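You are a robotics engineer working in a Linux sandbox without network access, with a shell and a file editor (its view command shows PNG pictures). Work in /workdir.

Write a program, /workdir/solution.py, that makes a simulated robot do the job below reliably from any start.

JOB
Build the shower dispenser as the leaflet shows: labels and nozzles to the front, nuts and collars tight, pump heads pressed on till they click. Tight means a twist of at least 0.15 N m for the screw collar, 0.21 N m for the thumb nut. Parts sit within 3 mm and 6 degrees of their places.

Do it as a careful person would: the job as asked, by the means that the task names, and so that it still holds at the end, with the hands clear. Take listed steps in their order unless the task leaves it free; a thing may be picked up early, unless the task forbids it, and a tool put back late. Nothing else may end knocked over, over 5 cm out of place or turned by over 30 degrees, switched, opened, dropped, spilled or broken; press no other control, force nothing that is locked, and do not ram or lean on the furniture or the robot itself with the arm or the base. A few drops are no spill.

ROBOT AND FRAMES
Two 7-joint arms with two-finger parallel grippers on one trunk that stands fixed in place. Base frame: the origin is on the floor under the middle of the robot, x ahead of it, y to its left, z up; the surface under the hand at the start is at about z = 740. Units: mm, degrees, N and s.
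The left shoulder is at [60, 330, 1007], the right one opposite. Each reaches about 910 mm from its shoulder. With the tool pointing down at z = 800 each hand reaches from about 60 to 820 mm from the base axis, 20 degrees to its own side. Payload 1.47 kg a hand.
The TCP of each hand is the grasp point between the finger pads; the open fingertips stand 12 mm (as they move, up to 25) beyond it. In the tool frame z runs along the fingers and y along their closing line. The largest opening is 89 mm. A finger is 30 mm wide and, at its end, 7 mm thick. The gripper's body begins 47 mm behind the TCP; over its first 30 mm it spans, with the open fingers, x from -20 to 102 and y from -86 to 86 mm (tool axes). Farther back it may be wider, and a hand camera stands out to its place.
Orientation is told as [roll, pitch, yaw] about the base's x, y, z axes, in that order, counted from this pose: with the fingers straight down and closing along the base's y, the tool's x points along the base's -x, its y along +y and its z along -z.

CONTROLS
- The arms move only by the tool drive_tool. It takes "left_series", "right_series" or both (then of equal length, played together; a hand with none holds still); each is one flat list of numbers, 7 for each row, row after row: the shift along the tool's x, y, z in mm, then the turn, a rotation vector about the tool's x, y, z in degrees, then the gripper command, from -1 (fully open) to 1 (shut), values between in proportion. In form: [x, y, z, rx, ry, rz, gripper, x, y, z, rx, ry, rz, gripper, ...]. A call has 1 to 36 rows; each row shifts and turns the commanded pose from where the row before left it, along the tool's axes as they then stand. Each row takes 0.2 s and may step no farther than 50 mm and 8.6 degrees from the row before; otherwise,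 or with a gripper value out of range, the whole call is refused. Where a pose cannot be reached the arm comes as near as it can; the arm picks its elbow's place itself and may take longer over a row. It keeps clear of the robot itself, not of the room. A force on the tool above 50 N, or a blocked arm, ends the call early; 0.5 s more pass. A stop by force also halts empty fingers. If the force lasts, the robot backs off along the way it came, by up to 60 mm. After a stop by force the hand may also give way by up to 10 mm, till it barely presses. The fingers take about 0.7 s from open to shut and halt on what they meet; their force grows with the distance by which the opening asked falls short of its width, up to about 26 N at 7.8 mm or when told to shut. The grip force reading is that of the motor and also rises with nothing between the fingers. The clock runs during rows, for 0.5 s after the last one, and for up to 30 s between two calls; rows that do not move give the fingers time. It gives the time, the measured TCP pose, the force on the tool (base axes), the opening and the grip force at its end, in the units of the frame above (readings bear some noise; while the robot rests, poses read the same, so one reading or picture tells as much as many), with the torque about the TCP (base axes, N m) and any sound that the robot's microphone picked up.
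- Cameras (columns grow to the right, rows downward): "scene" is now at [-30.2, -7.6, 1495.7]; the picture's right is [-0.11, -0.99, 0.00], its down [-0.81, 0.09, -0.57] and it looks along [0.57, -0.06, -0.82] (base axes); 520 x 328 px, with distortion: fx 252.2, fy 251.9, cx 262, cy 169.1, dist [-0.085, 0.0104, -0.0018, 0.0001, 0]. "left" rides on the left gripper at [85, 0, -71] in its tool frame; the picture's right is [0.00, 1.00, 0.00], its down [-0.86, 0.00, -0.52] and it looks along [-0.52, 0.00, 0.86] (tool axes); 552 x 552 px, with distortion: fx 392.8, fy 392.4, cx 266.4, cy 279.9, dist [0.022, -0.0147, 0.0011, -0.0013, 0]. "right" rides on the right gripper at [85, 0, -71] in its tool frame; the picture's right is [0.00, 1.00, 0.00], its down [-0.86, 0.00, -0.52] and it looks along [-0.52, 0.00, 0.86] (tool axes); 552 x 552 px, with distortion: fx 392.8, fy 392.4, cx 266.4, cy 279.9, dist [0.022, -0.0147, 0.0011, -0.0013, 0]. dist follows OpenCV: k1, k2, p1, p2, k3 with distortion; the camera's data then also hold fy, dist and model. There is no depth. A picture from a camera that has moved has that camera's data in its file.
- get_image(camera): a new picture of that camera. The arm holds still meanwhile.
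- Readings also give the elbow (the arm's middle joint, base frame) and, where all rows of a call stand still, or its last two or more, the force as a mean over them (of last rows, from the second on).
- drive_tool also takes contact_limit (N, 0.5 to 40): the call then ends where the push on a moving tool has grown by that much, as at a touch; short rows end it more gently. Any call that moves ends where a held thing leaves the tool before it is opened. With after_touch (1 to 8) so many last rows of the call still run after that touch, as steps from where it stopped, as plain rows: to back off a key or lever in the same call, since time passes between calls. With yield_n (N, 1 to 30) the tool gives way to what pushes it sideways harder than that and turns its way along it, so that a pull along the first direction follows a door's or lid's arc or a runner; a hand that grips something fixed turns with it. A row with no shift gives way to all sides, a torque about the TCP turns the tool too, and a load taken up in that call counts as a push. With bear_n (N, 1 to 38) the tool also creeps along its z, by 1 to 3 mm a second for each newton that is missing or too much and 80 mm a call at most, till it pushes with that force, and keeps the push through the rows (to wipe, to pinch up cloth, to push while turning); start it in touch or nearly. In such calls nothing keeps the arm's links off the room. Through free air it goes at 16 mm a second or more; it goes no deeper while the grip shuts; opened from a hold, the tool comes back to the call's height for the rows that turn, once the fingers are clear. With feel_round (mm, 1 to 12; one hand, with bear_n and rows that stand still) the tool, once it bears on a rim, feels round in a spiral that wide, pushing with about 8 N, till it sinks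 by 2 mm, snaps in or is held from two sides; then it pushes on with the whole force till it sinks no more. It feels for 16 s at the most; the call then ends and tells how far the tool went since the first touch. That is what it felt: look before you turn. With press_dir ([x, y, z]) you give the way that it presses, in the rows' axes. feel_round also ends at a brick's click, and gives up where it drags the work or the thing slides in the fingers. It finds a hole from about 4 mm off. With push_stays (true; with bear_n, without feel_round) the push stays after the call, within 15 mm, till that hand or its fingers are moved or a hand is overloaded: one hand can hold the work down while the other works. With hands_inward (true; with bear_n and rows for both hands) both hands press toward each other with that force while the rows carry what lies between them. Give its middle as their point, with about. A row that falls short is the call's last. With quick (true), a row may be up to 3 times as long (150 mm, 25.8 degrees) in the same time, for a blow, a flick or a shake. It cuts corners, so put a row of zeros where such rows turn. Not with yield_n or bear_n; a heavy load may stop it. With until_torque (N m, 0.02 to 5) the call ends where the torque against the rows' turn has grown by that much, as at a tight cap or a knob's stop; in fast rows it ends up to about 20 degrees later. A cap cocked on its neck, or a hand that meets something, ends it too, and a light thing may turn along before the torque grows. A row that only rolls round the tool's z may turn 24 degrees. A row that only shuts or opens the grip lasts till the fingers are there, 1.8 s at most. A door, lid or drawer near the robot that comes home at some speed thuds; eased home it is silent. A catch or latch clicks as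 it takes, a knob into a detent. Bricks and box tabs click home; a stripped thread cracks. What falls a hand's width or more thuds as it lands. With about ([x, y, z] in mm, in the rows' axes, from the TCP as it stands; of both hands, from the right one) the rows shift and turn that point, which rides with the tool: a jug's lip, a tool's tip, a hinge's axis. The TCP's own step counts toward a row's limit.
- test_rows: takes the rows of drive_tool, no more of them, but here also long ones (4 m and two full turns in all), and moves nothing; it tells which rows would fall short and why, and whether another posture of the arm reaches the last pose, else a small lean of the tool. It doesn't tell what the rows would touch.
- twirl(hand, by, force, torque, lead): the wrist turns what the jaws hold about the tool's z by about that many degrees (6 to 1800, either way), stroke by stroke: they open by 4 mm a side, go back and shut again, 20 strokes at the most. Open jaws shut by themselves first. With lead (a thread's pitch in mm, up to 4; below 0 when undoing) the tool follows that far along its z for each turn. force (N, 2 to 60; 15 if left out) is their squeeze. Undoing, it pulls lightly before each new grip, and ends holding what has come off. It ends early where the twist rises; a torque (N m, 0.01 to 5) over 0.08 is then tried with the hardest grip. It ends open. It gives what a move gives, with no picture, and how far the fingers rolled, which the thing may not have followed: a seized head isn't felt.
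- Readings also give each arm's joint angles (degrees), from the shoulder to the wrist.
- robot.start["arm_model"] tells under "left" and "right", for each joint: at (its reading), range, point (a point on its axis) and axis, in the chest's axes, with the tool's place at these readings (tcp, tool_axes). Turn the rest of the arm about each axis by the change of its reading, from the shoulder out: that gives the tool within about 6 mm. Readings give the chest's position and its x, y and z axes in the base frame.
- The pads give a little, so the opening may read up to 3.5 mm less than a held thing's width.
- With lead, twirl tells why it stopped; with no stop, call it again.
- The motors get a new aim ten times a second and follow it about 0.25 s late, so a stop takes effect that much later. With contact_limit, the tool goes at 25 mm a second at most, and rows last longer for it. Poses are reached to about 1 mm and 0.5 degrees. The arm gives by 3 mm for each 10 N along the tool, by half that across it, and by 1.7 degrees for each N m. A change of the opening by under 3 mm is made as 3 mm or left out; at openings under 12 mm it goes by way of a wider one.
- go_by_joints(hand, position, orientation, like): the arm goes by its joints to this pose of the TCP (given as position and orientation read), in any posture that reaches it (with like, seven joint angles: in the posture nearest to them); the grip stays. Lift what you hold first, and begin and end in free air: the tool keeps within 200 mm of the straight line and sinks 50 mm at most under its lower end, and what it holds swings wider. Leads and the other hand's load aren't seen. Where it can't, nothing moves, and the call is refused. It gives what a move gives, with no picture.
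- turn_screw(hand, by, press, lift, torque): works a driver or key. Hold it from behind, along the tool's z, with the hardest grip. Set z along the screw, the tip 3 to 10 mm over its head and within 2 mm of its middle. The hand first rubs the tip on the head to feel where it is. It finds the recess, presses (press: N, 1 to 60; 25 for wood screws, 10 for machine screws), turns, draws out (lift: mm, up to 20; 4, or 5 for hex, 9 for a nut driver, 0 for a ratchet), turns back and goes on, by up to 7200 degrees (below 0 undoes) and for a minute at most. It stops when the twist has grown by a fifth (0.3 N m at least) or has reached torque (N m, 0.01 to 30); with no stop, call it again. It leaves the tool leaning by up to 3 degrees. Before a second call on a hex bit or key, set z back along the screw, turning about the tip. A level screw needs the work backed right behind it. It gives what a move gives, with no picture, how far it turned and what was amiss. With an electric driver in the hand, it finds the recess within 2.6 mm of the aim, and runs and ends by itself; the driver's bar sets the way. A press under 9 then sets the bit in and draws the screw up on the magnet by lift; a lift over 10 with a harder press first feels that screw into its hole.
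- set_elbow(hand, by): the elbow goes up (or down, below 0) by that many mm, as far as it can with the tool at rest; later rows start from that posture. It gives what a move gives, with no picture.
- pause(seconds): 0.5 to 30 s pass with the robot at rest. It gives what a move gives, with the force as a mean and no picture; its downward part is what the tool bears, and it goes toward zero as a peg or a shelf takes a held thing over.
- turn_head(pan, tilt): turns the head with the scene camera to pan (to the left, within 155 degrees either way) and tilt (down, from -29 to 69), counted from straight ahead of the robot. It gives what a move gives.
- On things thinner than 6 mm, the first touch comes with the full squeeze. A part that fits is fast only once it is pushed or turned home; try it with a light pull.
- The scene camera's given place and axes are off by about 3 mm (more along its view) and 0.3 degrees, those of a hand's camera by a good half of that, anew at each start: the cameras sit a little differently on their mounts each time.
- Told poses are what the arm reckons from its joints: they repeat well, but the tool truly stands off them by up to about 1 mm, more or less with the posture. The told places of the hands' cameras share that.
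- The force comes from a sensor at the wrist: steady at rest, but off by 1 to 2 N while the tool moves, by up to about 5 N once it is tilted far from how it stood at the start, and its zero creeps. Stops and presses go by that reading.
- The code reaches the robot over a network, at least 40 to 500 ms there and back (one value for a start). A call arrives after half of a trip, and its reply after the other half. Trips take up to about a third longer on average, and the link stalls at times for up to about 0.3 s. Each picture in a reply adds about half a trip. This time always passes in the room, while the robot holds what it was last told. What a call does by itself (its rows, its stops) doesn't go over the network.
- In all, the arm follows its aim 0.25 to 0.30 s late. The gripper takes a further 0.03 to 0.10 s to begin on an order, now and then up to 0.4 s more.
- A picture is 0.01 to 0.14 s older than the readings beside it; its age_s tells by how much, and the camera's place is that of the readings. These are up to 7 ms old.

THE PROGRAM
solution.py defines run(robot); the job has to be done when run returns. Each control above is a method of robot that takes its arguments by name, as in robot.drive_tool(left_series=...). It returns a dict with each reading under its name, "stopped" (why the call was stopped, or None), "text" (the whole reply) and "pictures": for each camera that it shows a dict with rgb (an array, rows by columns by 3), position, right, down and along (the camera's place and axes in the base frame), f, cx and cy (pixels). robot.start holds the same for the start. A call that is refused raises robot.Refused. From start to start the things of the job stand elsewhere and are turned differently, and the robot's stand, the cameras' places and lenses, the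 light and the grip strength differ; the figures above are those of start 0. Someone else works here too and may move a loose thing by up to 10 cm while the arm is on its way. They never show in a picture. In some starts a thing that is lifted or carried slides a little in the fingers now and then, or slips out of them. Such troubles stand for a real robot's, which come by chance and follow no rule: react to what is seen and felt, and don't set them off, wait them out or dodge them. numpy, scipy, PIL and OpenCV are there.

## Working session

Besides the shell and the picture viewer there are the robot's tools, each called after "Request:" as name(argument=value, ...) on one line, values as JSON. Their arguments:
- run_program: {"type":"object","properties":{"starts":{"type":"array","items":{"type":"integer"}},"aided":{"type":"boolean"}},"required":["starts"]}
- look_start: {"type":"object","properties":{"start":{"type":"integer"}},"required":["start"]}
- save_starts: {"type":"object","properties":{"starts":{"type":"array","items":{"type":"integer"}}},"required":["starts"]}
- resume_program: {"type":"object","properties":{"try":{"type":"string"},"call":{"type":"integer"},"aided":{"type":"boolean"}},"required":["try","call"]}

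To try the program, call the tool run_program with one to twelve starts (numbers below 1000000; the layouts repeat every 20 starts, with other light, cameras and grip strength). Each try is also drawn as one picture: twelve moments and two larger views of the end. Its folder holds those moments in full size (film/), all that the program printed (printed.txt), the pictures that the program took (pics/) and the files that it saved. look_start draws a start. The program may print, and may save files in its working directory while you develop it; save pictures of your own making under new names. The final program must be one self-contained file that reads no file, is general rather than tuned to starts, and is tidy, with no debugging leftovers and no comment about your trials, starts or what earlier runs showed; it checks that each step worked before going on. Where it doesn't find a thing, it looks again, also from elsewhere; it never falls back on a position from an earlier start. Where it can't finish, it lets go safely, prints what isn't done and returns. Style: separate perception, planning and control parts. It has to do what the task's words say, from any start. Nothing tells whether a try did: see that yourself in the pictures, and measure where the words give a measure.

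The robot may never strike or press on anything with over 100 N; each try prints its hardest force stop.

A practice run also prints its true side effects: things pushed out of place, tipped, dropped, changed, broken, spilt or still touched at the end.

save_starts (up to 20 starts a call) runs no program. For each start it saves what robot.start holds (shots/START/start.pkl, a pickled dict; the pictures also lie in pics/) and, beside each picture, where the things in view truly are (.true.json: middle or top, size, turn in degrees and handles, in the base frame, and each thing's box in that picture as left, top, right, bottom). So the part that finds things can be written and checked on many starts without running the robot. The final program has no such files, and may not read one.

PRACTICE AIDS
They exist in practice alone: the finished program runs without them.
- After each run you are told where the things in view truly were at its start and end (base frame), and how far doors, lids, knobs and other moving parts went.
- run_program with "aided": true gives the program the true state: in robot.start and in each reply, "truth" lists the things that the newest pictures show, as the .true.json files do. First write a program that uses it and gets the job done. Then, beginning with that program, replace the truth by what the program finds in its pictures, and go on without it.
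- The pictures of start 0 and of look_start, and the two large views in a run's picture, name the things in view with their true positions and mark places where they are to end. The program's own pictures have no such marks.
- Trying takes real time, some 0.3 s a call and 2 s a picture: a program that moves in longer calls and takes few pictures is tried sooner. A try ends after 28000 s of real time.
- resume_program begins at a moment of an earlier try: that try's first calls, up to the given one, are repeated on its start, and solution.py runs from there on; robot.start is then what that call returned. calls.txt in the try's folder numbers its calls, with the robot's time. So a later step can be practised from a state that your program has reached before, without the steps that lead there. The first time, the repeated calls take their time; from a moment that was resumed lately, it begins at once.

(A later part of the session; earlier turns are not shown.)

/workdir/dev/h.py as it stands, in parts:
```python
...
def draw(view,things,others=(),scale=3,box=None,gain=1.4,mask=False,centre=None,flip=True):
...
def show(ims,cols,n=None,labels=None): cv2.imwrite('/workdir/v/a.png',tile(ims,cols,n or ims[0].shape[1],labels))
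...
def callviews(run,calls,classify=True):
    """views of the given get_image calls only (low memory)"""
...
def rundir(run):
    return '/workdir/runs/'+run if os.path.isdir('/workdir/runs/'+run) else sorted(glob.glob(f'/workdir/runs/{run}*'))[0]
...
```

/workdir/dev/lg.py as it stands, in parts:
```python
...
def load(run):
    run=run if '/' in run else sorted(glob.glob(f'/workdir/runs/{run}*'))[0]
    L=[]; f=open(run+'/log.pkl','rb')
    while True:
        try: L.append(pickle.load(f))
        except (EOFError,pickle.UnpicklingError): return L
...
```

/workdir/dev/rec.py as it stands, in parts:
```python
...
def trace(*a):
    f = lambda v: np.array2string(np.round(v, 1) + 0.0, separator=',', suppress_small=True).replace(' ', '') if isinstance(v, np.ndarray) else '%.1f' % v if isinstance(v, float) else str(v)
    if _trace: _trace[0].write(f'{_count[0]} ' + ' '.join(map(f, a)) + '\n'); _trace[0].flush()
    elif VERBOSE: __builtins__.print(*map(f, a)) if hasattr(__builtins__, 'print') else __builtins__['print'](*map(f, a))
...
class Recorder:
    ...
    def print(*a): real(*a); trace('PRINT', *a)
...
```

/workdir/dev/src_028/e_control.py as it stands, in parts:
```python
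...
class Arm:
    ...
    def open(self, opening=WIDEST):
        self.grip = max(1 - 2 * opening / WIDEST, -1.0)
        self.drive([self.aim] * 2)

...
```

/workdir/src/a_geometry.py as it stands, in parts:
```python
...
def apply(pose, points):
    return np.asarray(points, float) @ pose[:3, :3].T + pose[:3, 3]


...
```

Request:
run_program(starts=[28,6,14,40,41,42])

```text
start 28: the program ran to its end; ended at 3268 s after 1542 calls; force stops 0; side effects: none; picture: runs/030_start28/film.png
truly, at the start (base frame, mm): shampoo refill bottle middle [544.0, 304.0, 801.0], turned -54.0 degrees; pump insert middle [555.0, -366.0, 815.0], turned -122.0 degrees; shampoo tag middle [381.0, 305.0, 765.0], turned -67.0 degrees; conditioner refill bottle middle [469.0, 397.0, 801.0], turned -127.0 degrees; pump insert middle [601.0, -395.0, 815.0], turned -122.0 degrees; conditioner tag middle [339.0, 406.0, 765.0], turned -67.0 degrees; body wash refill bottle middle [528.0, 554.0, 801.0], turned 53.0 degrees; pump insert middle [648.0, -423.0, 815.0], turned -122.0 degrees; body wash tag middle [360.0, 356.0, 765.0], turned -67.0 degrees; locking bar middle [387.0, 72.0, 754.0], turned -80.0 degrees; screw collar middle [337.0, -170.0, 748.0], turned -102.0 degrees; pump head middle [650.0, -136.0, 749.0], turned -94.0 degrees; screw collar middle [339.0, -275.0, 748.0], turned 90.0 degrees; pump head middle [575.0, -163.0, 749.0], turned -97.0 degrees; screw collar middle [419.0, -377.0, 748.0], turned -102.0 degrees; pump head middle [434.0, -237.0, 749.0], turned -13.0 degrees
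truly, at the end (base frame, mm): shampoo refill bottle middle [572.0, 68.0, 807.0], turned -89.0 degrees; shampoo tag middle [524.0, 67.0, 766.0], turned 89.0 degrees; conditioner refill bottle middle [572.0, 0.0, 807.0], turned -90.0 degrees; pump insert middle [573.0, -68.0, 838.0], turned 18.0 degrees; conditioner tag middle [524.0, 1.0, 766.0], turned 90.0 degrees; body wash refill bottle middle [572.0, -68.0, 807.0], turned -88.0 degrees; body wash tag middle [524.0, -67.0, 766.0], turned 90.0 degrees; locking bar middle [572.0, -1.0, 849.0], turned 90.0 degrees; screw collar middle [572.0, 68.0, 865.0], turned -122.0 degrees; pump head middle [561.0, -68.0, 903.0], turned -90.0 degrees; screw collar middle [572.0, 0.0, 865.0], turned 87.0 degrees; pump head middle [560.0, 68.0, 903.0], turned -90.0 degrees; screw collar middle [572.0, -68.0, 865.0], turned -56.0 degrees; pump head middle [561.0, 0.0, 903.0], turned -90.0 degrees; thumb nut middle [572.0, -122.0, 859.0], turned 78.0 degrees; thumb nut middle [572.0, 122.0, 859.0], turned -129.0 degrees
Trouble: the left arm stopped in row 8 (left hand): the held thing left the tool; the commanded pose is now the measured one.
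Trouble: the left arm stopped in row 7 (left hand): the held thing left the tool; the commanded pose is now the measured one.
Trouble: the right arm stopped in row 35 (right hand): the held thing left the tool; the commanded pose is now the measured one.
Trouble: the screw collar is no longer where it was.
The dispenser is built.

start 6: the program ran to its end; ended at 2013 s after 1193 calls; force stops 0; side effects: none; picture: runs/030_start6/film.png
truly, at the start (base frame, mm): shampoo refill bottle middle [725.0, 302.0, 801.0], turned -34.0 degrees; pump insert middle [499.0, -317.0, 815.0], turned -115.0 degrees; shampoo tag middle [429.0, 355.0, 765.0], turned -66.0 degrees; conditioner refill bottle middle [543.0, 403.0, 801.0], turned 53.0 degrees; pump insert middle [548.0, -340.0, 815.0], turned -115.0 degrees; conditioner tag middle [385.0, 456.0, 765.0], turned -66.0 degrees; body wash refill bottle middle [696.0, 161.0, 801.0], turned -23.0 degrees; pump insert middle [598.0, -364.0, 815.0], turned -115.0 degrees; body wash tag middle [407.0, 405.0, 765.0], turned -66.0 degrees; locking bar middle [433.0, 116.0, 754.0], turned -98.0 degrees; screw collar middle [384.0, -146.0, 748.0], turned -70.0 degrees; pump head middle [637.0, -131.0, 749.0], turned -40.0 degrees; screw collar middle [507.0, -201.0, 748.0], turned -86.0 degrees; pump head middle [579.0, -204.0, 749.0], turned 154.0 degrees; screw collar middle [392.0, -250.0, 748.0], turned -129.0 degrees; pump head middle [466.0, -81.0, 749.0], turned -172.0 degrees
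truly, at the end (base frame, mm): shampoo refill bottle middle [622.0, 118.0, 807.0], turned -91.0 degrees; pump insert middle [499.0, -317.0, 815.0], turned -115.0 degrees; shampoo tag middle [429.0, 355.0, 765.0], turned -66.0 degrees; conditioner refill bottle middle [622.0, 51.0, 807.0], turned -90.0 degrees; pump insert middle [548.0, -340.0, 815.0], turned -115.0 degrees; conditioner tag middle [385.0, 456.0, 765.0], turned -66.0 degrees; body wash refill bottle middle [622.0, -18.0, 807.0], turned -90.0 degrees; pump insert middle [598.0, -364.0, 815.0], turned -115.0 degrees; body wash tag middle [407.0, 405.0, 765.0], turned -66.0 degrees; locking bar middle [528.0, 68.0, 742.0], turned -91.0 degrees; screw collar middle [384.0, -146.0, 748.0], turned -70.0 degrees; pump head middle [540.0, -144.0, 749.0], turned -33.0 degrees; screw collar middle [507.0, -201.0, 748.0], turned -86.0 degrees; pump head middle [579.0, -204.0, 749.0], turned 154.0 degrees; screw collar middle [392.0, -250.0, 748.0], turned -129.0 degrees; pump head middle [466.0, -81.0, 749.0], turned -172.0 degrees
Trouble: the pump head is no longer where it was.
Trouble: the left arm stopped in row 12 (left hand): the held thing left the tool; the commanded pose is now the measured one.
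Trouble: there is no way to take the locking bar to its place.
Trouble: there is no way to take the locking bar to its place.
Trouble: there is no way to take the locking bar to its place.
Trouble: there is no way to take the locking bar to its place.
Trouble: there is no way to take the locking bar to its place.
Trouble: there is no way to take the locking bar to its place.
Trouble: there is no way to take the locking bar to its place.
Trouble: there is no way to take the locking bar to its place.
Trouble: there is no way to take the locking bar to its place.
Trouble: there is no way to take the locking bar to its place.
Trouble: there is no way to take the locking bar to its place.
Not done: locking bar, left thumb nut, right thumb nut, insert of the orange bottle, insert of the green bottle, insert of the blue bottle, collar of the orange bottle, collar of the green bottle, collar of the blue bottle, head of the orange bottle, head of the green bottle, head of the blue bottle, orange tag, green tag, blue tag.

start 14: the program ran to its end; ended at 2525 s after 1405 calls; force stops 0; side effects: none; picture: runs/030_start14/film.png
truly, at the start (base frame, mm): shampoo refill bottle middle [570.0, 141.0, 801.0], turned -156.0 degrees; shampoo tag middle [564.0, 287.0, 765.0], turned -66.0 degrees; conditioner refill bottle middle [673.0, 292.0, 801.0], turned -155.0 degrees; conditioner tag middle [519.0, 387.0, 765.0], turned -66.0 degrees; body wash refill bottle middle [764.0, 378.0, 801.0], turned -107.0 degrees; pump insert middle [817.0, -398.0, 815.0], turned -64.0 degrees; body wash tag middle [541.0, 337.0, 765.0], turned -66.0 degrees; locking bar middle [480.0, 9.0, 754.0], turned -84.0 degrees; screw collar middle [523.0, -348.0,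 748.0], turned -102.0 degrees; pump head middle [687.0, -248.0, 749.0], turned 100.0 degrees; screw collar middle [484.0, -212.0, 748.0], turned -61.0 degrees; pump head middle [618.0, -331.0, 749.0], turned -128.0 degrees; screw collar middle [443.0, -389.0, 748.0], turned -113.0 degrees; pump head middle [495.0, -278.0, 749.0], turned -12.0 degrees; thumb nut middle [657.0, 147.0, 747.0], turned 52.0 degrees; thumb nut middle [572.0, -203.0, 747.0], turned -55.0 degrees
truly, at the end (base frame, mm): shampoo refill bottle middle [672.0, 18.0, 807.0], turned -88.0 degrees; shampoo tag middle [624.0, 17.0, 766.0], turned -90.0 degrees; conditioner refill bottle middle [672.0, -50.0, 807.0], turned -90.0 degrees; conditioner tag middle [624.0, -51.0, 766.0], turned -91.0 degrees; body wash refill bottle middle [672.0, -118.0, 807.0], turned -89.0 degrees; body wash tag middle [623.0, -119.0, 766.0], turned -90.0 degrees; locking bar middle [672.0, -51.0, 849.0], turned 90.0 degrees; screw collar middle [672.0, -118.0, 865.0], turned -167.0 degrees; pump head middle [661.0, 18.0, 903.0], turned -90.0 degrees; screw collar middle [672.0, 18.0, 865.0], turned -72.0 degrees; pump head middle [660.0, -49.0, 903.0], turned -90.0 degrees; screw collar middle [672.0, -50.0, 865.0], turned -103.0 degrees; pump head middle [661.0, -118.0, 903.0], turned -89.0 degrees; thumb nut middle [672.0, -172.0, 859.0], turned 9.0 degrees; thumb nut middle [672.0, 72.0, 859.0], turned -72.0 degrees; tag block middle [542.0, 338.0, 750.0], turned -66.0 degrees
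Trouble: the orange tag does not go in.
The dispenser is built.

start 40: the program ran to its end; ended at 4610 s after 2622 calls; force stops 0; side effects: none; picture: runs/030_start40/film.png
truly, at the start (base frame, mm): shampoo refill bottle middle [564.0, 248.0, 801.0], turned 118.0 degrees; pump insert middle [480.0, -484.0, 815.0], turned -68.0 degrees; shampoo tag middle [385.0, 242.0, 765.0], turned -70.0 degrees; conditioner refill bottle middle [544.0, 386.0, 801.0], turned -34.0 degrees; pump insert middle [531.0, -463.0, 815.0], turned -68.0 degrees; conditioner tag middle [348.0, 345.0, 765.0], turned -70.0 degrees; body wash refill bottle middle [616.0, 149.0, 801.0], turned -172.0 degrees; body wash tag middle [367.0, 294.0, 765.0], turned -70.0 degrees; locking bar middle [369.0, -5.0, 754.0], turned -102.0 degrees; screw collar middle [456.0, -171.0, 748.0], turned -98.0 degrees; pump head middle [541.0, -263.0, 749.0], turned -34.0 degrees; screw collar middle [346.0, -274.0, 748.0], turned -59.0 degrees; pump head middle [496.0, -355.0, 749.0], turned 66.0 degrees; screw collar middle [420.0, -341.0, 748.0], turned 122.0 degrees; pump head middle [349.0, -195.0, 749.0], turned -23.0 degrees; thumb nut middle [490.0, 55.0, 747.0], turned -18.0 degrees
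truly, at the end (base frame, mm): shampoo refill bottle middle [572.0, 18.0, 807.0], turned -89.0 degrees; pump insert middle [572.0, 19.0, 838.0], turned -73.0 degrees; shampoo tag middle [418.0, 137.0, 760.0], turned -175.0 degrees; conditioner refill bottle middle [572.0, -50.0, 807.0], turned -89.0 degrees; pump insert middle [572.0, -50.0, 838.0], turned -78.0 degrees; conditioner tag middle [348.0, 345.0, 765.0], turned -70.0 degrees; body wash refill bottle middle [572.0, -118.0, 807.0], turned -88.0 degrees; pump insert middle [573.0, -118.0, 838.0], turned -76.0 degrees; body wash tag middle [365.0, 293.0, 765.0], turned -70.0 degrees; locking bar middle [571.0, -51.0, 849.0], turned -90.0 degrees; screw collar middle [572.0, 18.0, 865.0], turned -112.0 degrees; pump head middle [561.0, 18.0, 903.0], turned -90.0 degrees; screw collar middle [572.0, -50.0, 865.0], turned -62.0 degrees; pump head middle [562.0, -118.0, 904.0], turned -91.0 degrees; screw collar middle [572.0, -118.0, 865.0], turned 134.0 degrees; pump head middle [560.0, -50.0, 903.0], turned -90.0 degrees
Trouble: the head of the green bottle does not sit in its place.
Trouble: the left arm stopped in row 20 (left hand): the held thing left the tool; the commanded pose is now the measured one.
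Trouble: no orange tag is to be found.
Trouble: no orange tag is to be found.
Trouble: no orange tag is to be found.
Trouble: no orange tag is to be found.
Trouble: no orange tag is to be found.
Trouble: no orange tag is to be found.
Trouble: no orange tag is to be found.
Trouble: no orange tag is to be found.
Trouble: no orange tag is to be found.
Trouble: no orange tag is to be found.
Trouble: no orange tag is to be found.
Not done: orange tag, green tag, blue tag.

start 41: the program ran to its end; ended at 2815 s after 1255 calls; force stops 0; side effects: none; picture: runs/030_start41/film.png
truly, at the start (base frame, mm): shampoo refill bottle middle [370.0, 71.0, 801.0], turned 177.0 degrees; pump insert middle [502.0, -443.0, 815.0], turned -97.0 degrees; shampoo tag middle [428.0, 247.0, 765.0], turned -122.0 degrees; conditioner refill bottle middle [637.0, 128.0, 801.0], turned 123.0 degrees; pump insert middle [556.0, -449.0, 815.0], turned -97.0 degrees; conditioner tag middle [485.0, 341.0, 765.0], turned -122.0 degrees; body wash refill bottle middle [593.0, 265.0, 801.0], turned 173.0 degrees; pump insert middle [611.0, -455.0, 815.0], turned -97.0 degrees; body wash tag middle [456.0, 294.0, 765.0], turned -122.0 degrees; locking bar middle [480.0, 38.0, 754.0], turned -89.0 degrees; screw collar middle [415.0, -137.0, 748.0], turned -92.0 degrees; pump head middle [709.0, -177.0, 749.0], turned -35.0 degrees; screw collar middle [439.0, -249.0, 748.0], turned -104.0 degrees; pump head middle [619.0, -316.0, 749.0], turned -89.0 degrees; screw collar middle [501.0, -362.0, 748.0], turned -134.0 degrees; pump head middle [596.0, -227.0, 749.0], turned -41.0 degrees
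truly, at the end (base frame, mm): shampoo refill bottle middle [622.0, 18.0, 807.0], turned -90.0 degrees; shampoo tag middle [574.0, 17.0, 766.0], turned 89.0 degrees; conditioner refill bottle middle [622.0, -50.0, 807.0], turned -89.0 degrees; conditioner tag middle [574.0, -50.0, 766.0], turned -90.0 degrees; body wash refill bottle middle [622.0, -119.0, 807.0], turned -89.0 degrees; body wash tag middle [574.0, -118.0, 766.0], turned -90.0 degrees; locking bar middle [622.0, -51.0, 849.0], turned 90.0 degrees; screw collar middle [622.0, 18.0, 865.0], turned -105.0 degrees; pump head middle [611.0, -119.0, 903.0], turned -90.0 degrees; screw collar middle [622.0, -50.0, 865.0], turned -95.0 degrees; pump head middle [610.0, -50.0, 903.0], turned -89.0 degrees; screw collar middle [622.0, -119.0, 865.0], turned -73.0 degrees; pump head middle [611.0, 18.0, 903.0], turned -90.0 degrees; thumb nut middle [622.0, -172.0, 859.0], turned -168.0 degrees; thumb nut middle [622.0, 72.0, 859.0], turned -150.0 degrees; pump block middle [556.0, -449.0, 792.0], turned -7.0 degrees
Trouble: the screw collar is no longer where it was.
Trouble: the left arm ended 12 mm and 1 degrees short of its pose.
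The dispenser is built.

start 42: the program ran to its end; ended at 3157 s after 1670 calls; force stops 0; side effects: none; picture: runs/030_start42/film.png
truly, at the start (base frame, mm): shampoo refill bottle middle [555.0, 189.0, 801.0], turned -9.0 degrees; pump insert middle [571.0, -495.0, 815.0], turned -55.0 degrees; shampoo tag middle [340.0, 213.0, 765.0], turned -80.0 degrees; conditioner refill bottle middle [594.0, 277.0, 801.0], turned 11.0 degrees; pump insert middle [616.0, -463.0, 815.0], turned -55.0 degrees; conditioner tag middle [322.0, 321.0, 765.0], turned -80.0 degrees; body wash refill bottle middle [456.0, 283.0, 801.0], turned -32.0 degrees; pump insert middle [661.0, -431.0, 815.0], turned -55.0 degrees; body wash tag middle [331.0, 267.0, 765.0], turned -80.0 degrees; locking bar middle [346.0, -8.0, 754.0], turned -99.0 degrees; screw collar middle [358.0, -241.0, 748.0], turned 82.0 degrees; pump head middle [596.0, -261.0, 749.0], turned -73.0 degrees; screw collar middle [332.0, -328.0, 748.0], turned -114.0 degrees; pump head middle [580.0, -357.0, 749.0], turned -52.0 degrees; screw collar middle [440.0, -348.0, 748.0], turned -60.0 degrees; pump head middle [478.0, -252.0, 749.0], turned -40.0 degrees
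truly, at the end (base frame, mm): shampoo refill bottle middle [572.0, 18.0, 807.0], turned -90.0 degrees; shampoo tag middle [524.0, 17.0, 766.0], turned 90.0 degrees; conditioner refill bottle middle [572.0, -50.0, 807.0], turned -89.0 degrees; pump insert middle [573.0, -119.0, 838.0], turned -76.0 degrees; conditioner tag middle [523.0, -49.0, 766.0], turned 90.0 degrees; body wash refill bottle middle [572.0, -118.0, 807.0], turned -89.0 degrees; body wash tag middle [524.0, -119.0, 766.0], turned 90.0 degrees; locking bar middle [572.0, -51.0, 849.0], turned -90.0 degrees; screw collar middle [572.0, 18.0, 865.0], turned 132.0 degrees; pump head middle [560.0, -50.0, 903.0], turned -90.0 degrees; screw collar middle [572.0, -118.0, 865.0], turned -162.0 degrees; pump head middle [561.0, -119.0, 903.0], turned -90.0 degrees; screw collar middle [572.0, -50.0, 865.0], turned -122.0 degrees; pump head middle [561.0, 18.0, 903.0], turned -90.0 degrees; thumb nut middle [572.0, -172.0, 859.0], turned -30.0 degrees; thumb nut middle [572.0, 72.0, 859.0], turned -91.0 degrees
Trouble: the thumb nut is no longer where it was.
Trouble: the right arm stopped in row 12 (right hand): the held thing left the tool; the commanded pose is now the measured one.
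Trouble: the right arm stopped in row 13 (right hand): the held thing left the tool; the commanded pose is now the measured one.
Trouble: the right arm stopped in row 10 (right hand): the held thing left the tool; the commanded pose is now the measured one.
Trouble: the right arm stopped in row 4 (right hand): the held thing left the tool; the commanded pose is now the measured one.
Trouble: the head of the orange bottle does not sit in its place.
The dispenser is built.
```

```bash
cd /workdir; cat > dev/slips.py <<'EOF'
"""python3 dev/slips.py RUNPREFIX...: what slipped, where, and where it was found"""
exec(open('/workdir/dev/h.py').read())
import re
for run in sorted(r for p in sys.argv[1:] for r in glob.glob(f'/workdir/runs/{p}*')):
    T=[l.rstrip() for l in open(run+'/trace.txt')]; want={}
    for i,l in enumerate(T):
        if 'left the tool' in l:
            plan=[x for x in T[:i] if ' PLAN ' in x or ' RELAY ' in x][-1]; nxt=next((x for x in T[i:] if ' PLAN ' in x or ' RELAY ' in x),'')
            want[int(plan.split()[0])]=(int(l.split()[0]),plan,nxt)
    if not want: continue
    f=open(run+'/log.pkl','rb'); cur=None
    for i in range(max(v[0] for v in want.values())+1):
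        n,kw,r=pickle.load(f)
        if i in want: cur=want[i]
        if cur and isinstance(r,dict) and 'left the tool' in str(r.get('stopped')):
            m=re.match(r'\d+ \w+ (.*?) (left|right) \S+ (\[.*?\])',cur[1]); h=m[2]; p=np.array(r[h+'_position']); nx=re.match(r'\d+ (\w+) .*? (?:left|right) \S+ (\[.*?\]) (\S+)',cur[2])
            print(run[-11:],i,m[1][:22],'from',np.round(eval(m[3])).astype(int),'tool',p.round().astype(int),'->',*( (nx[1],np.round(eval(nx[2])).astype(int),nx[3]) if nx else ['LOST'])); cur=None
EOF
python3 dev/slips.py 029 030; python3 dev/st.py 030 | grep "==\|tag\|!!" | cut -c1-250
```

```text
029_start28 343 blue bottle from [527 554 801] tool [487 355 865] -> PLAN [469 384 801] 0.0
029_start28 759 insert of the blue bot from [ 601 -395  816] tool [ 602 -395 1001] -> LOST
/029_start6 222 locking bar from [432 116 754] tool [432 116 792] -> PLAN [434 116 754] 0.0
/029_start6 327 locking bar from [434 116 754] tool [483  87 806] -> PLAN [446 110 754] 0.0
030_start28 258 blue bottle from [527 554 801] tool [500 427 863] -> PLAN [514 492 801] 0.0
030_start28 377 blue bottle from [514 492 801] tool [495 404 865] -> PLAN [494 436 801] 0.0
030_start28 816 insert of the blue bot from [ 600 -395  816] tool [ 665 -172 1012] -> PLAN [ 485 -231  749] 84.5
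030_start40 989 orange tag from [385 241 765] tool [435 107 850] -> LOST
030_start42 435 right thumb nut from [490 180 747] tool [462 -61 813] -> PLAN [468  -7 747] 0.0
030_start42 547 right thumb nut from [468  -7 747] tool [ 480 -174  860] -> PLAN [ 472 -172  747] 0.0
030_start42 659 right thumb nut from [ 472 -172  747] tool [ 470 -173  815] -> PLAN [ 427 -171  747] 0.0
030_start42 1105 head of the orange bot from [ 578 -356  749] tool [ 576 -336  813] -> PLAN [ 476 -251  749] 0.0
/030_start6 330 locking bar from [432 116 754] tool [540  61 900] -> LOST
== 030_start14
925 orange tag l h15.8[0.,1.2] h15.7[-0.8,0.2] h15.7[-0.8,-0.1] h15.7[-0.6,-1.1] h16.6[2.5,-0.1] h16.6[2.8,-0.4] h16.3[-3.3,-0.5] h16.2[-3.2,-0.4] h16.7[3.6,0.2] h16.6[3.9,0.] h14.9[0.5,-0.4] h14.9[0.5,-0.5] h16.0[-0.2,0.9] h15.7[-0.1,1.1] h16.2[-2.,
1306 green tag l h14.9[0.3,0.5] h0.2[-0.1,-0.7]
1352 blue tag l HELD0.85[-3.7,,0.,,,0.7] h0.1[-0.1,-0.4] !!dispenser is built.
== 030_start28
798 insert blue r HEARD thud !!the right arm stopped in row
1325 orange tag l h14.5[0.4,0.2] h0.4[-0.2,-0.4]
1377 green tag l h16.2[0.4,0.2] h16.0[0.4,0.1] h16.4[-1.1,-0.4] h16.4[-1.4,-0.9] h16.6[0.9,-0.6] h16.1[1.,-1.1] h16.9[-3.3,0.5] h16.9[-3.4,0.2] h16.8[3.6,0.] h16.6[3.7,-0.9] h16.0[0.2,-1.3] h15.9[0.2,-1.2] h10.1[-0.4,0.7] h0.8[-0.9,0.5]
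1494 blue tag l HELD1.00[-2.6,-0.1,,0.5] h5.0[0.1,0.5] !!dispenser is built.
== 030_start40
738 head green r h6.0[0.5,0.] h-1.3[1.,0.2]* CONF0.79[0.3,0.4,-0.1,0.,0.,-8.1] !!the head of the green bottle
962 orange tag l !!the left arm stopped in row !!no orange tag is to be !!no orange tag is to be !!no orange tag is to be !!no orange tag is to be !!no orange tag is to be !!no orange tag is to be !!no orange tag is to be !!no orange tag is to be !!n
== 030_start41
929 orange tag l h15.8[0.,0.2] h13.7[0.8,0.1] h16.0[-1.2,-0.2] h0.1[-0.7,-0.3]
1152 blue tag l h14.5[0.3,0.] h14.7[0.4,-0.2] h16.0[-1.9,0.1] h15.9[-2.,-0.3] h15.2[1.2,-0.2] h15.0[1.1,-0.2] h15.9[-3.7,-0.3] h15.9[-3.5,-0.6] h16.4[3.5,0.2] h16.2[3.8,-0.2] h16.0[0.4,-1.7] h16.0[0.4,-1.9] h-0.1[0.,0.9] !!dispenser is built.
== 030_start42
1189 head orange r h6.4[-0.1,0.6] h-0.6[0.1,1.]* CONF0.84[0.2,0.,-0.4,0.,0.,9.5] !!the head of the orange bottle
1520 orange tag l HELD0.96[,1.5,,0.,,-3.5] h0.1[-0.1,-0.7]
1625 blue tag l HELD0.97[-2.3,-0.1,-4.8] h0.1[-0.4,-0.5] !!dispenser is built.
== /030_start6
304 locking bar l !!the left arm stopped in row !!there is no way to take !!there is no way to take !!there is no way to take !!there is no way to take !!there is no way to take !!there is no way to take !!there is no way to take !!there is no way to
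```

```bash
cd /workdir; awk '$1>=925 && $1<=1010' runs/030_start14/trace.txt | grep "gripped\|held\|built\|width" | cut -c1-130 | head -14; echo; awk '$1>=1377 && $1<=1430' runs/030_start28/trace.txt | grep "gripped\|held\|built\|width" | cut -c1-130 | head -8; cat > /tmp/q.py <<'EOF'
exec(open('/workdir/dev/h.py').read())
ims=[]
for run,a,n in (('030_start14',925,(1,6,12)),('030_start28',1377,(1,)),('030_start41',1152,(1,6))):
    L=[l.split() for l in open(rundir(run)+'/trace.txt')]
    cs=[int(l[0]) for l in L if len(l)>1 and l[1]=='held' and int(l[0])>=a]; cs=[cs[i] for i in n]
    V=callviews(run,cs,False)
    ims+=[draw(V[c],[],scale=2.6,box=440,centre=apply(V[c].tool,(-6,0,33)),gain=2.2) for c in cs]
show(ims,3)
EOF
python3 /tmp/q.py
```

```text
945 width 42.0 [-0.8,-0.3,0.1,0.,0.,-0.1]
947 gripped 0.90 [0.6,0.3,0.] [0.7,0.,0.,0.,0.,-3.6]
957 held 0.79 0.85 68 [-0.2,0.1,-0.1,0.,0.,0.1] [0.,0.1,-0.2] [0.,-0.9,-0.6]
957 built 0.68 303 [1.2,-0.8,-0.4,0.,0.,-0.4]
963 held 0.84 0.91 67 [0.6,0.,-0.2,0.,0.,0.] [0.,0.,0.1] [0.,-1.8,-0.5]
963 built 0.70 520 [0.4,0.,-0.4,0.,0.,-0.1]
976 held 0.91 0.91 66 [-0.2,0.,0.1,0.,0.,0.1] [0.,0.,0.] [0.,-0.2,-0.3]
976 built 0.69 429 [0.2,0.2,-0.3,0.,0.,-0.1]
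987 held 0.92 0.94 66 [-0.1,0.,0.,0.,0.,0.] [0.,0.,0.] [-0.1,-0.2,-0.3]
987 built 0.68 424 [0.4,-0.1,-0.1,0.,0.,0.1]
1000 held 0.95 0.94 66 [0.4,0.,-0.1,0.,0.,0.] [0.,-0.1,0.1] [-0.1,-0.9,-0.1]
1000 built 0.68 426 [0.3,-0.2,-0.2,0.,0.,0.1]
1010 held 0.94 0.94 65 [-0.2,0.,0.,-0.1,0.,0.1] [0.,0.,-0.1] [0.,0.3,-0.3]
1010 built 0.65 423 [0.3,0.,-0.2,0.,0.,0.]

1391 width 41.9 [-0.3,0.1,0.8,-0.2,0.,0.]
1393 gripped 0.88 [0.,0.,-0.5] [-0.6,0.,0.,0.,0.,4.1]
1403 held 0.71 0.86 65 [1.3,-0.4,0.2,0.,0.,0.] [0.,-0.3,0.7] [0.,-1.9,1.1]
1403 built 0.73 485 [-0.7,-0.3,0.2,0.,0.,-0.2]
1408 held 0.92 0.94 66 [0.4,-0.1,-0.2,0.,0.,-0.1] [0.,-0.1,0.] [0.1,-1.3,0.3]
1408 built 0.70 866 [-0.3,-0.1,0.2,0.,0.,0.]
1421 held 0.92 0.95 64 [-0.5,0.,0.2,0.,0.,0.] [0.,0.,0.] [0.1,0.8,0.2]
1421 built 0.65 747 [-0.1,-0.1,0.2,0.,0.,0.]
```

View /workdir/v/a.png

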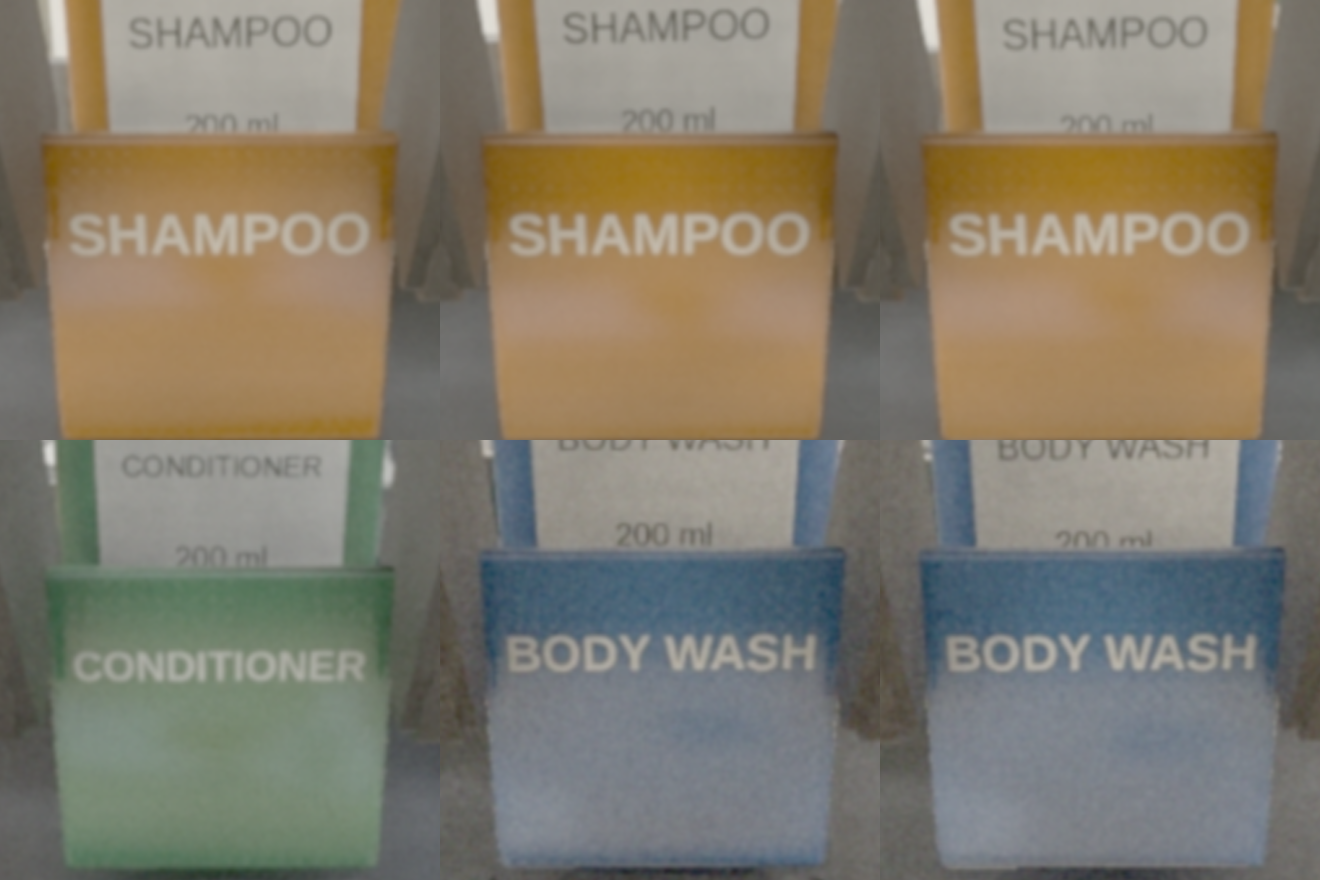

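```bash
cd /workdir; python3 - <<'EOF'
import glob,re,collections
D=collections.defaultdict(list)
for f in sorted(glob.glob('runs/029_*/trace.txt')+glob.glob('runs/030_*/trace.txt')):
    k=None
    for l in open(f):
        p=l.split()
        if len(p)<2: continue
        if p[1]=='PLAN': k='head' if p[2]=='head' else 'bar' if p[3]=='bar' else 'tag' if p[3]=='tag' else 'bottle' if p[3]=='bottle' else None; g=None; n=0; hs=[]
        if p[1]=='RELAY': k=None
        if k and p[1]=='gripped': g=eval(p[4])[5]
        if k and p[1]=='held': hs.append(p[2][1:])
        if k and p[1]=='touch': n+=1
        if k and p[1]=='confirm':
            c=eval(p[4])[5]
            D[k].append(f"{g:.0f}"+(f">{c:.0f}" if k=='head' else f"/{n}")+(f"({f[5:8]}_{f.split('start')[1][:2]} {p[0]} {' '.join(hs)})" if k=='head' and abs(c)>3 else ''))
for k,v in D.items(): print(k,' '.join(v).replace('-0','0'))
EOF
grep -A12 "PLAN head of the green" runs/029_start6/trace.txt | grep "gripped\|confirm\|held" | cut -c1-120; grep -A14 "^738 PLAN" runs/030_start40/trace.txt | grep "sight\|gripped\|confirm\|held" | cut -c1-120;  grep -A14 "^1189 PLAN" runs/030_start42/trace.txt | grep "sight\|gripped\|confirm\|held" | cut -c1-120; grep -B3 "short of" runs/030_start41/trace.txt | cut -c1-200
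```

```text
bottle 1/2 0/2 0/2 -1/2 -1/1 2/3 0/1 1/3 0/2 0/1 1/3 -2/3 0/1 -1/2 0/2 0/1 0/2 0/1 -1/1 1/1 0/1 -1/1 1/3 -2/3 0/3 1/1 0/2 0/2 -3/3 0/1 1/1 0/2 -1/2 2/1 0/2 0/1
bar 0/2 0/1 0/1 0/1 0/2 0/1 0/1 0/2 0/2 0/1 0/1
head 0>0 1>1 0>0 0>0 0>0 0>1 0>1 0>1 1>-1 0>1 0>0 -1>-1 0>1 1>1 0>0 0>1 0>0 0>0 0>-1 0>-1 0>0 0>0 0>-8(030_40 787 .62 .68) 0>1 0>0 0>1 0>0 0>-1 0>10(030_42 1230 .83 .65) 0>1 0>1 0>1
tag 0/1 0/3 0/3 0/1 0/3 -4/9 0/2 3/3 4/3 0/1 0/1 0/3 4/10 -1/1 3/2 -1/1 3/2 4/14 1/1 2/4 0/1 -3/13 1/1 1/1 0/1
1121 gripped 0.76 [0.2,0.4,0.3] [-0.2,0.,0.,0.,0.,0.6]
1128 held 0.88 0.87 104 [0.4,-0.1,-0.3,0.,0.,-0.1] [0.,-0.1,0.1] [0.,0.1,0.]
1134 held 0.84 0.84 103 [0.2,0.,-0.3,0.,0.,0.] [0.,0.,-0.1] [0.,0.2,-0.1]
743 sight 0.78 0.79 154 [-0.6,0.1,-0.3,0.,0.,-3.]
749 sight 0.76 0.75 153 [0.1,0.,0.1,0.,0.,0.1]
756 sight 0.79 0.81 151 [0.,-0.1,0.2,0.,0.,0.1]
763 gripped 0.81 [-0.1,-0.3,0.4] [-0.1,0.,0.,0.,0.,-0.4]
771 held 0.62 0.60 102 [-0.7,0.,1.,0.,0.,0.1] [-0.1,0.,0.2] [0.,-0.5,-0.1]
777 held 0.68 0.67 101 [-0.7,0.,0.8,0.,0.,0.1] [-0.1,0.,0.1] [0.,-0.1,-0.1]
1194 sight 0.68 0.67 154 [1.9,0.3,-0.8,0.,0.,3.3]
1200 sight 0.74 0.77 152 [0.1,0.1,0.,0.,0.,0.1]
1207 sight 0.76 0.81 150 [0.,-0.1,0.1,0.,0.,0.]
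1210 gripped 0.79 [-0.1,-0.2,0.3] [0.,0.,0.,0.,0.,-0.1]
1221 held 0.83 0.81 105 [0.,0.,0.1,0.,0.,0.3] [0.,0.,0.1] [0.,0.4,-0.4]
1224 held 0.65 0.64 104 [-0.3,0.1,0.5,0.,0.,-0.1] [0.,0.,0.1] [0.,-0.2,0.1]
1005 width 42.1 [-2.3,-0.7,-2.1,0.3,-0.4,-0.1]
1007 gripped 0.81 [0.,0.,0.1] [0.1,0.,0.,0.,0.,-0.9]
1008 route [[476, 346, 860], [401, 142, 860], [563, -51, 860], [563, -51, 838]]
1012 PRINT Trouble: the left arm ended 12 mm and 1 degrees short of its pose.
```

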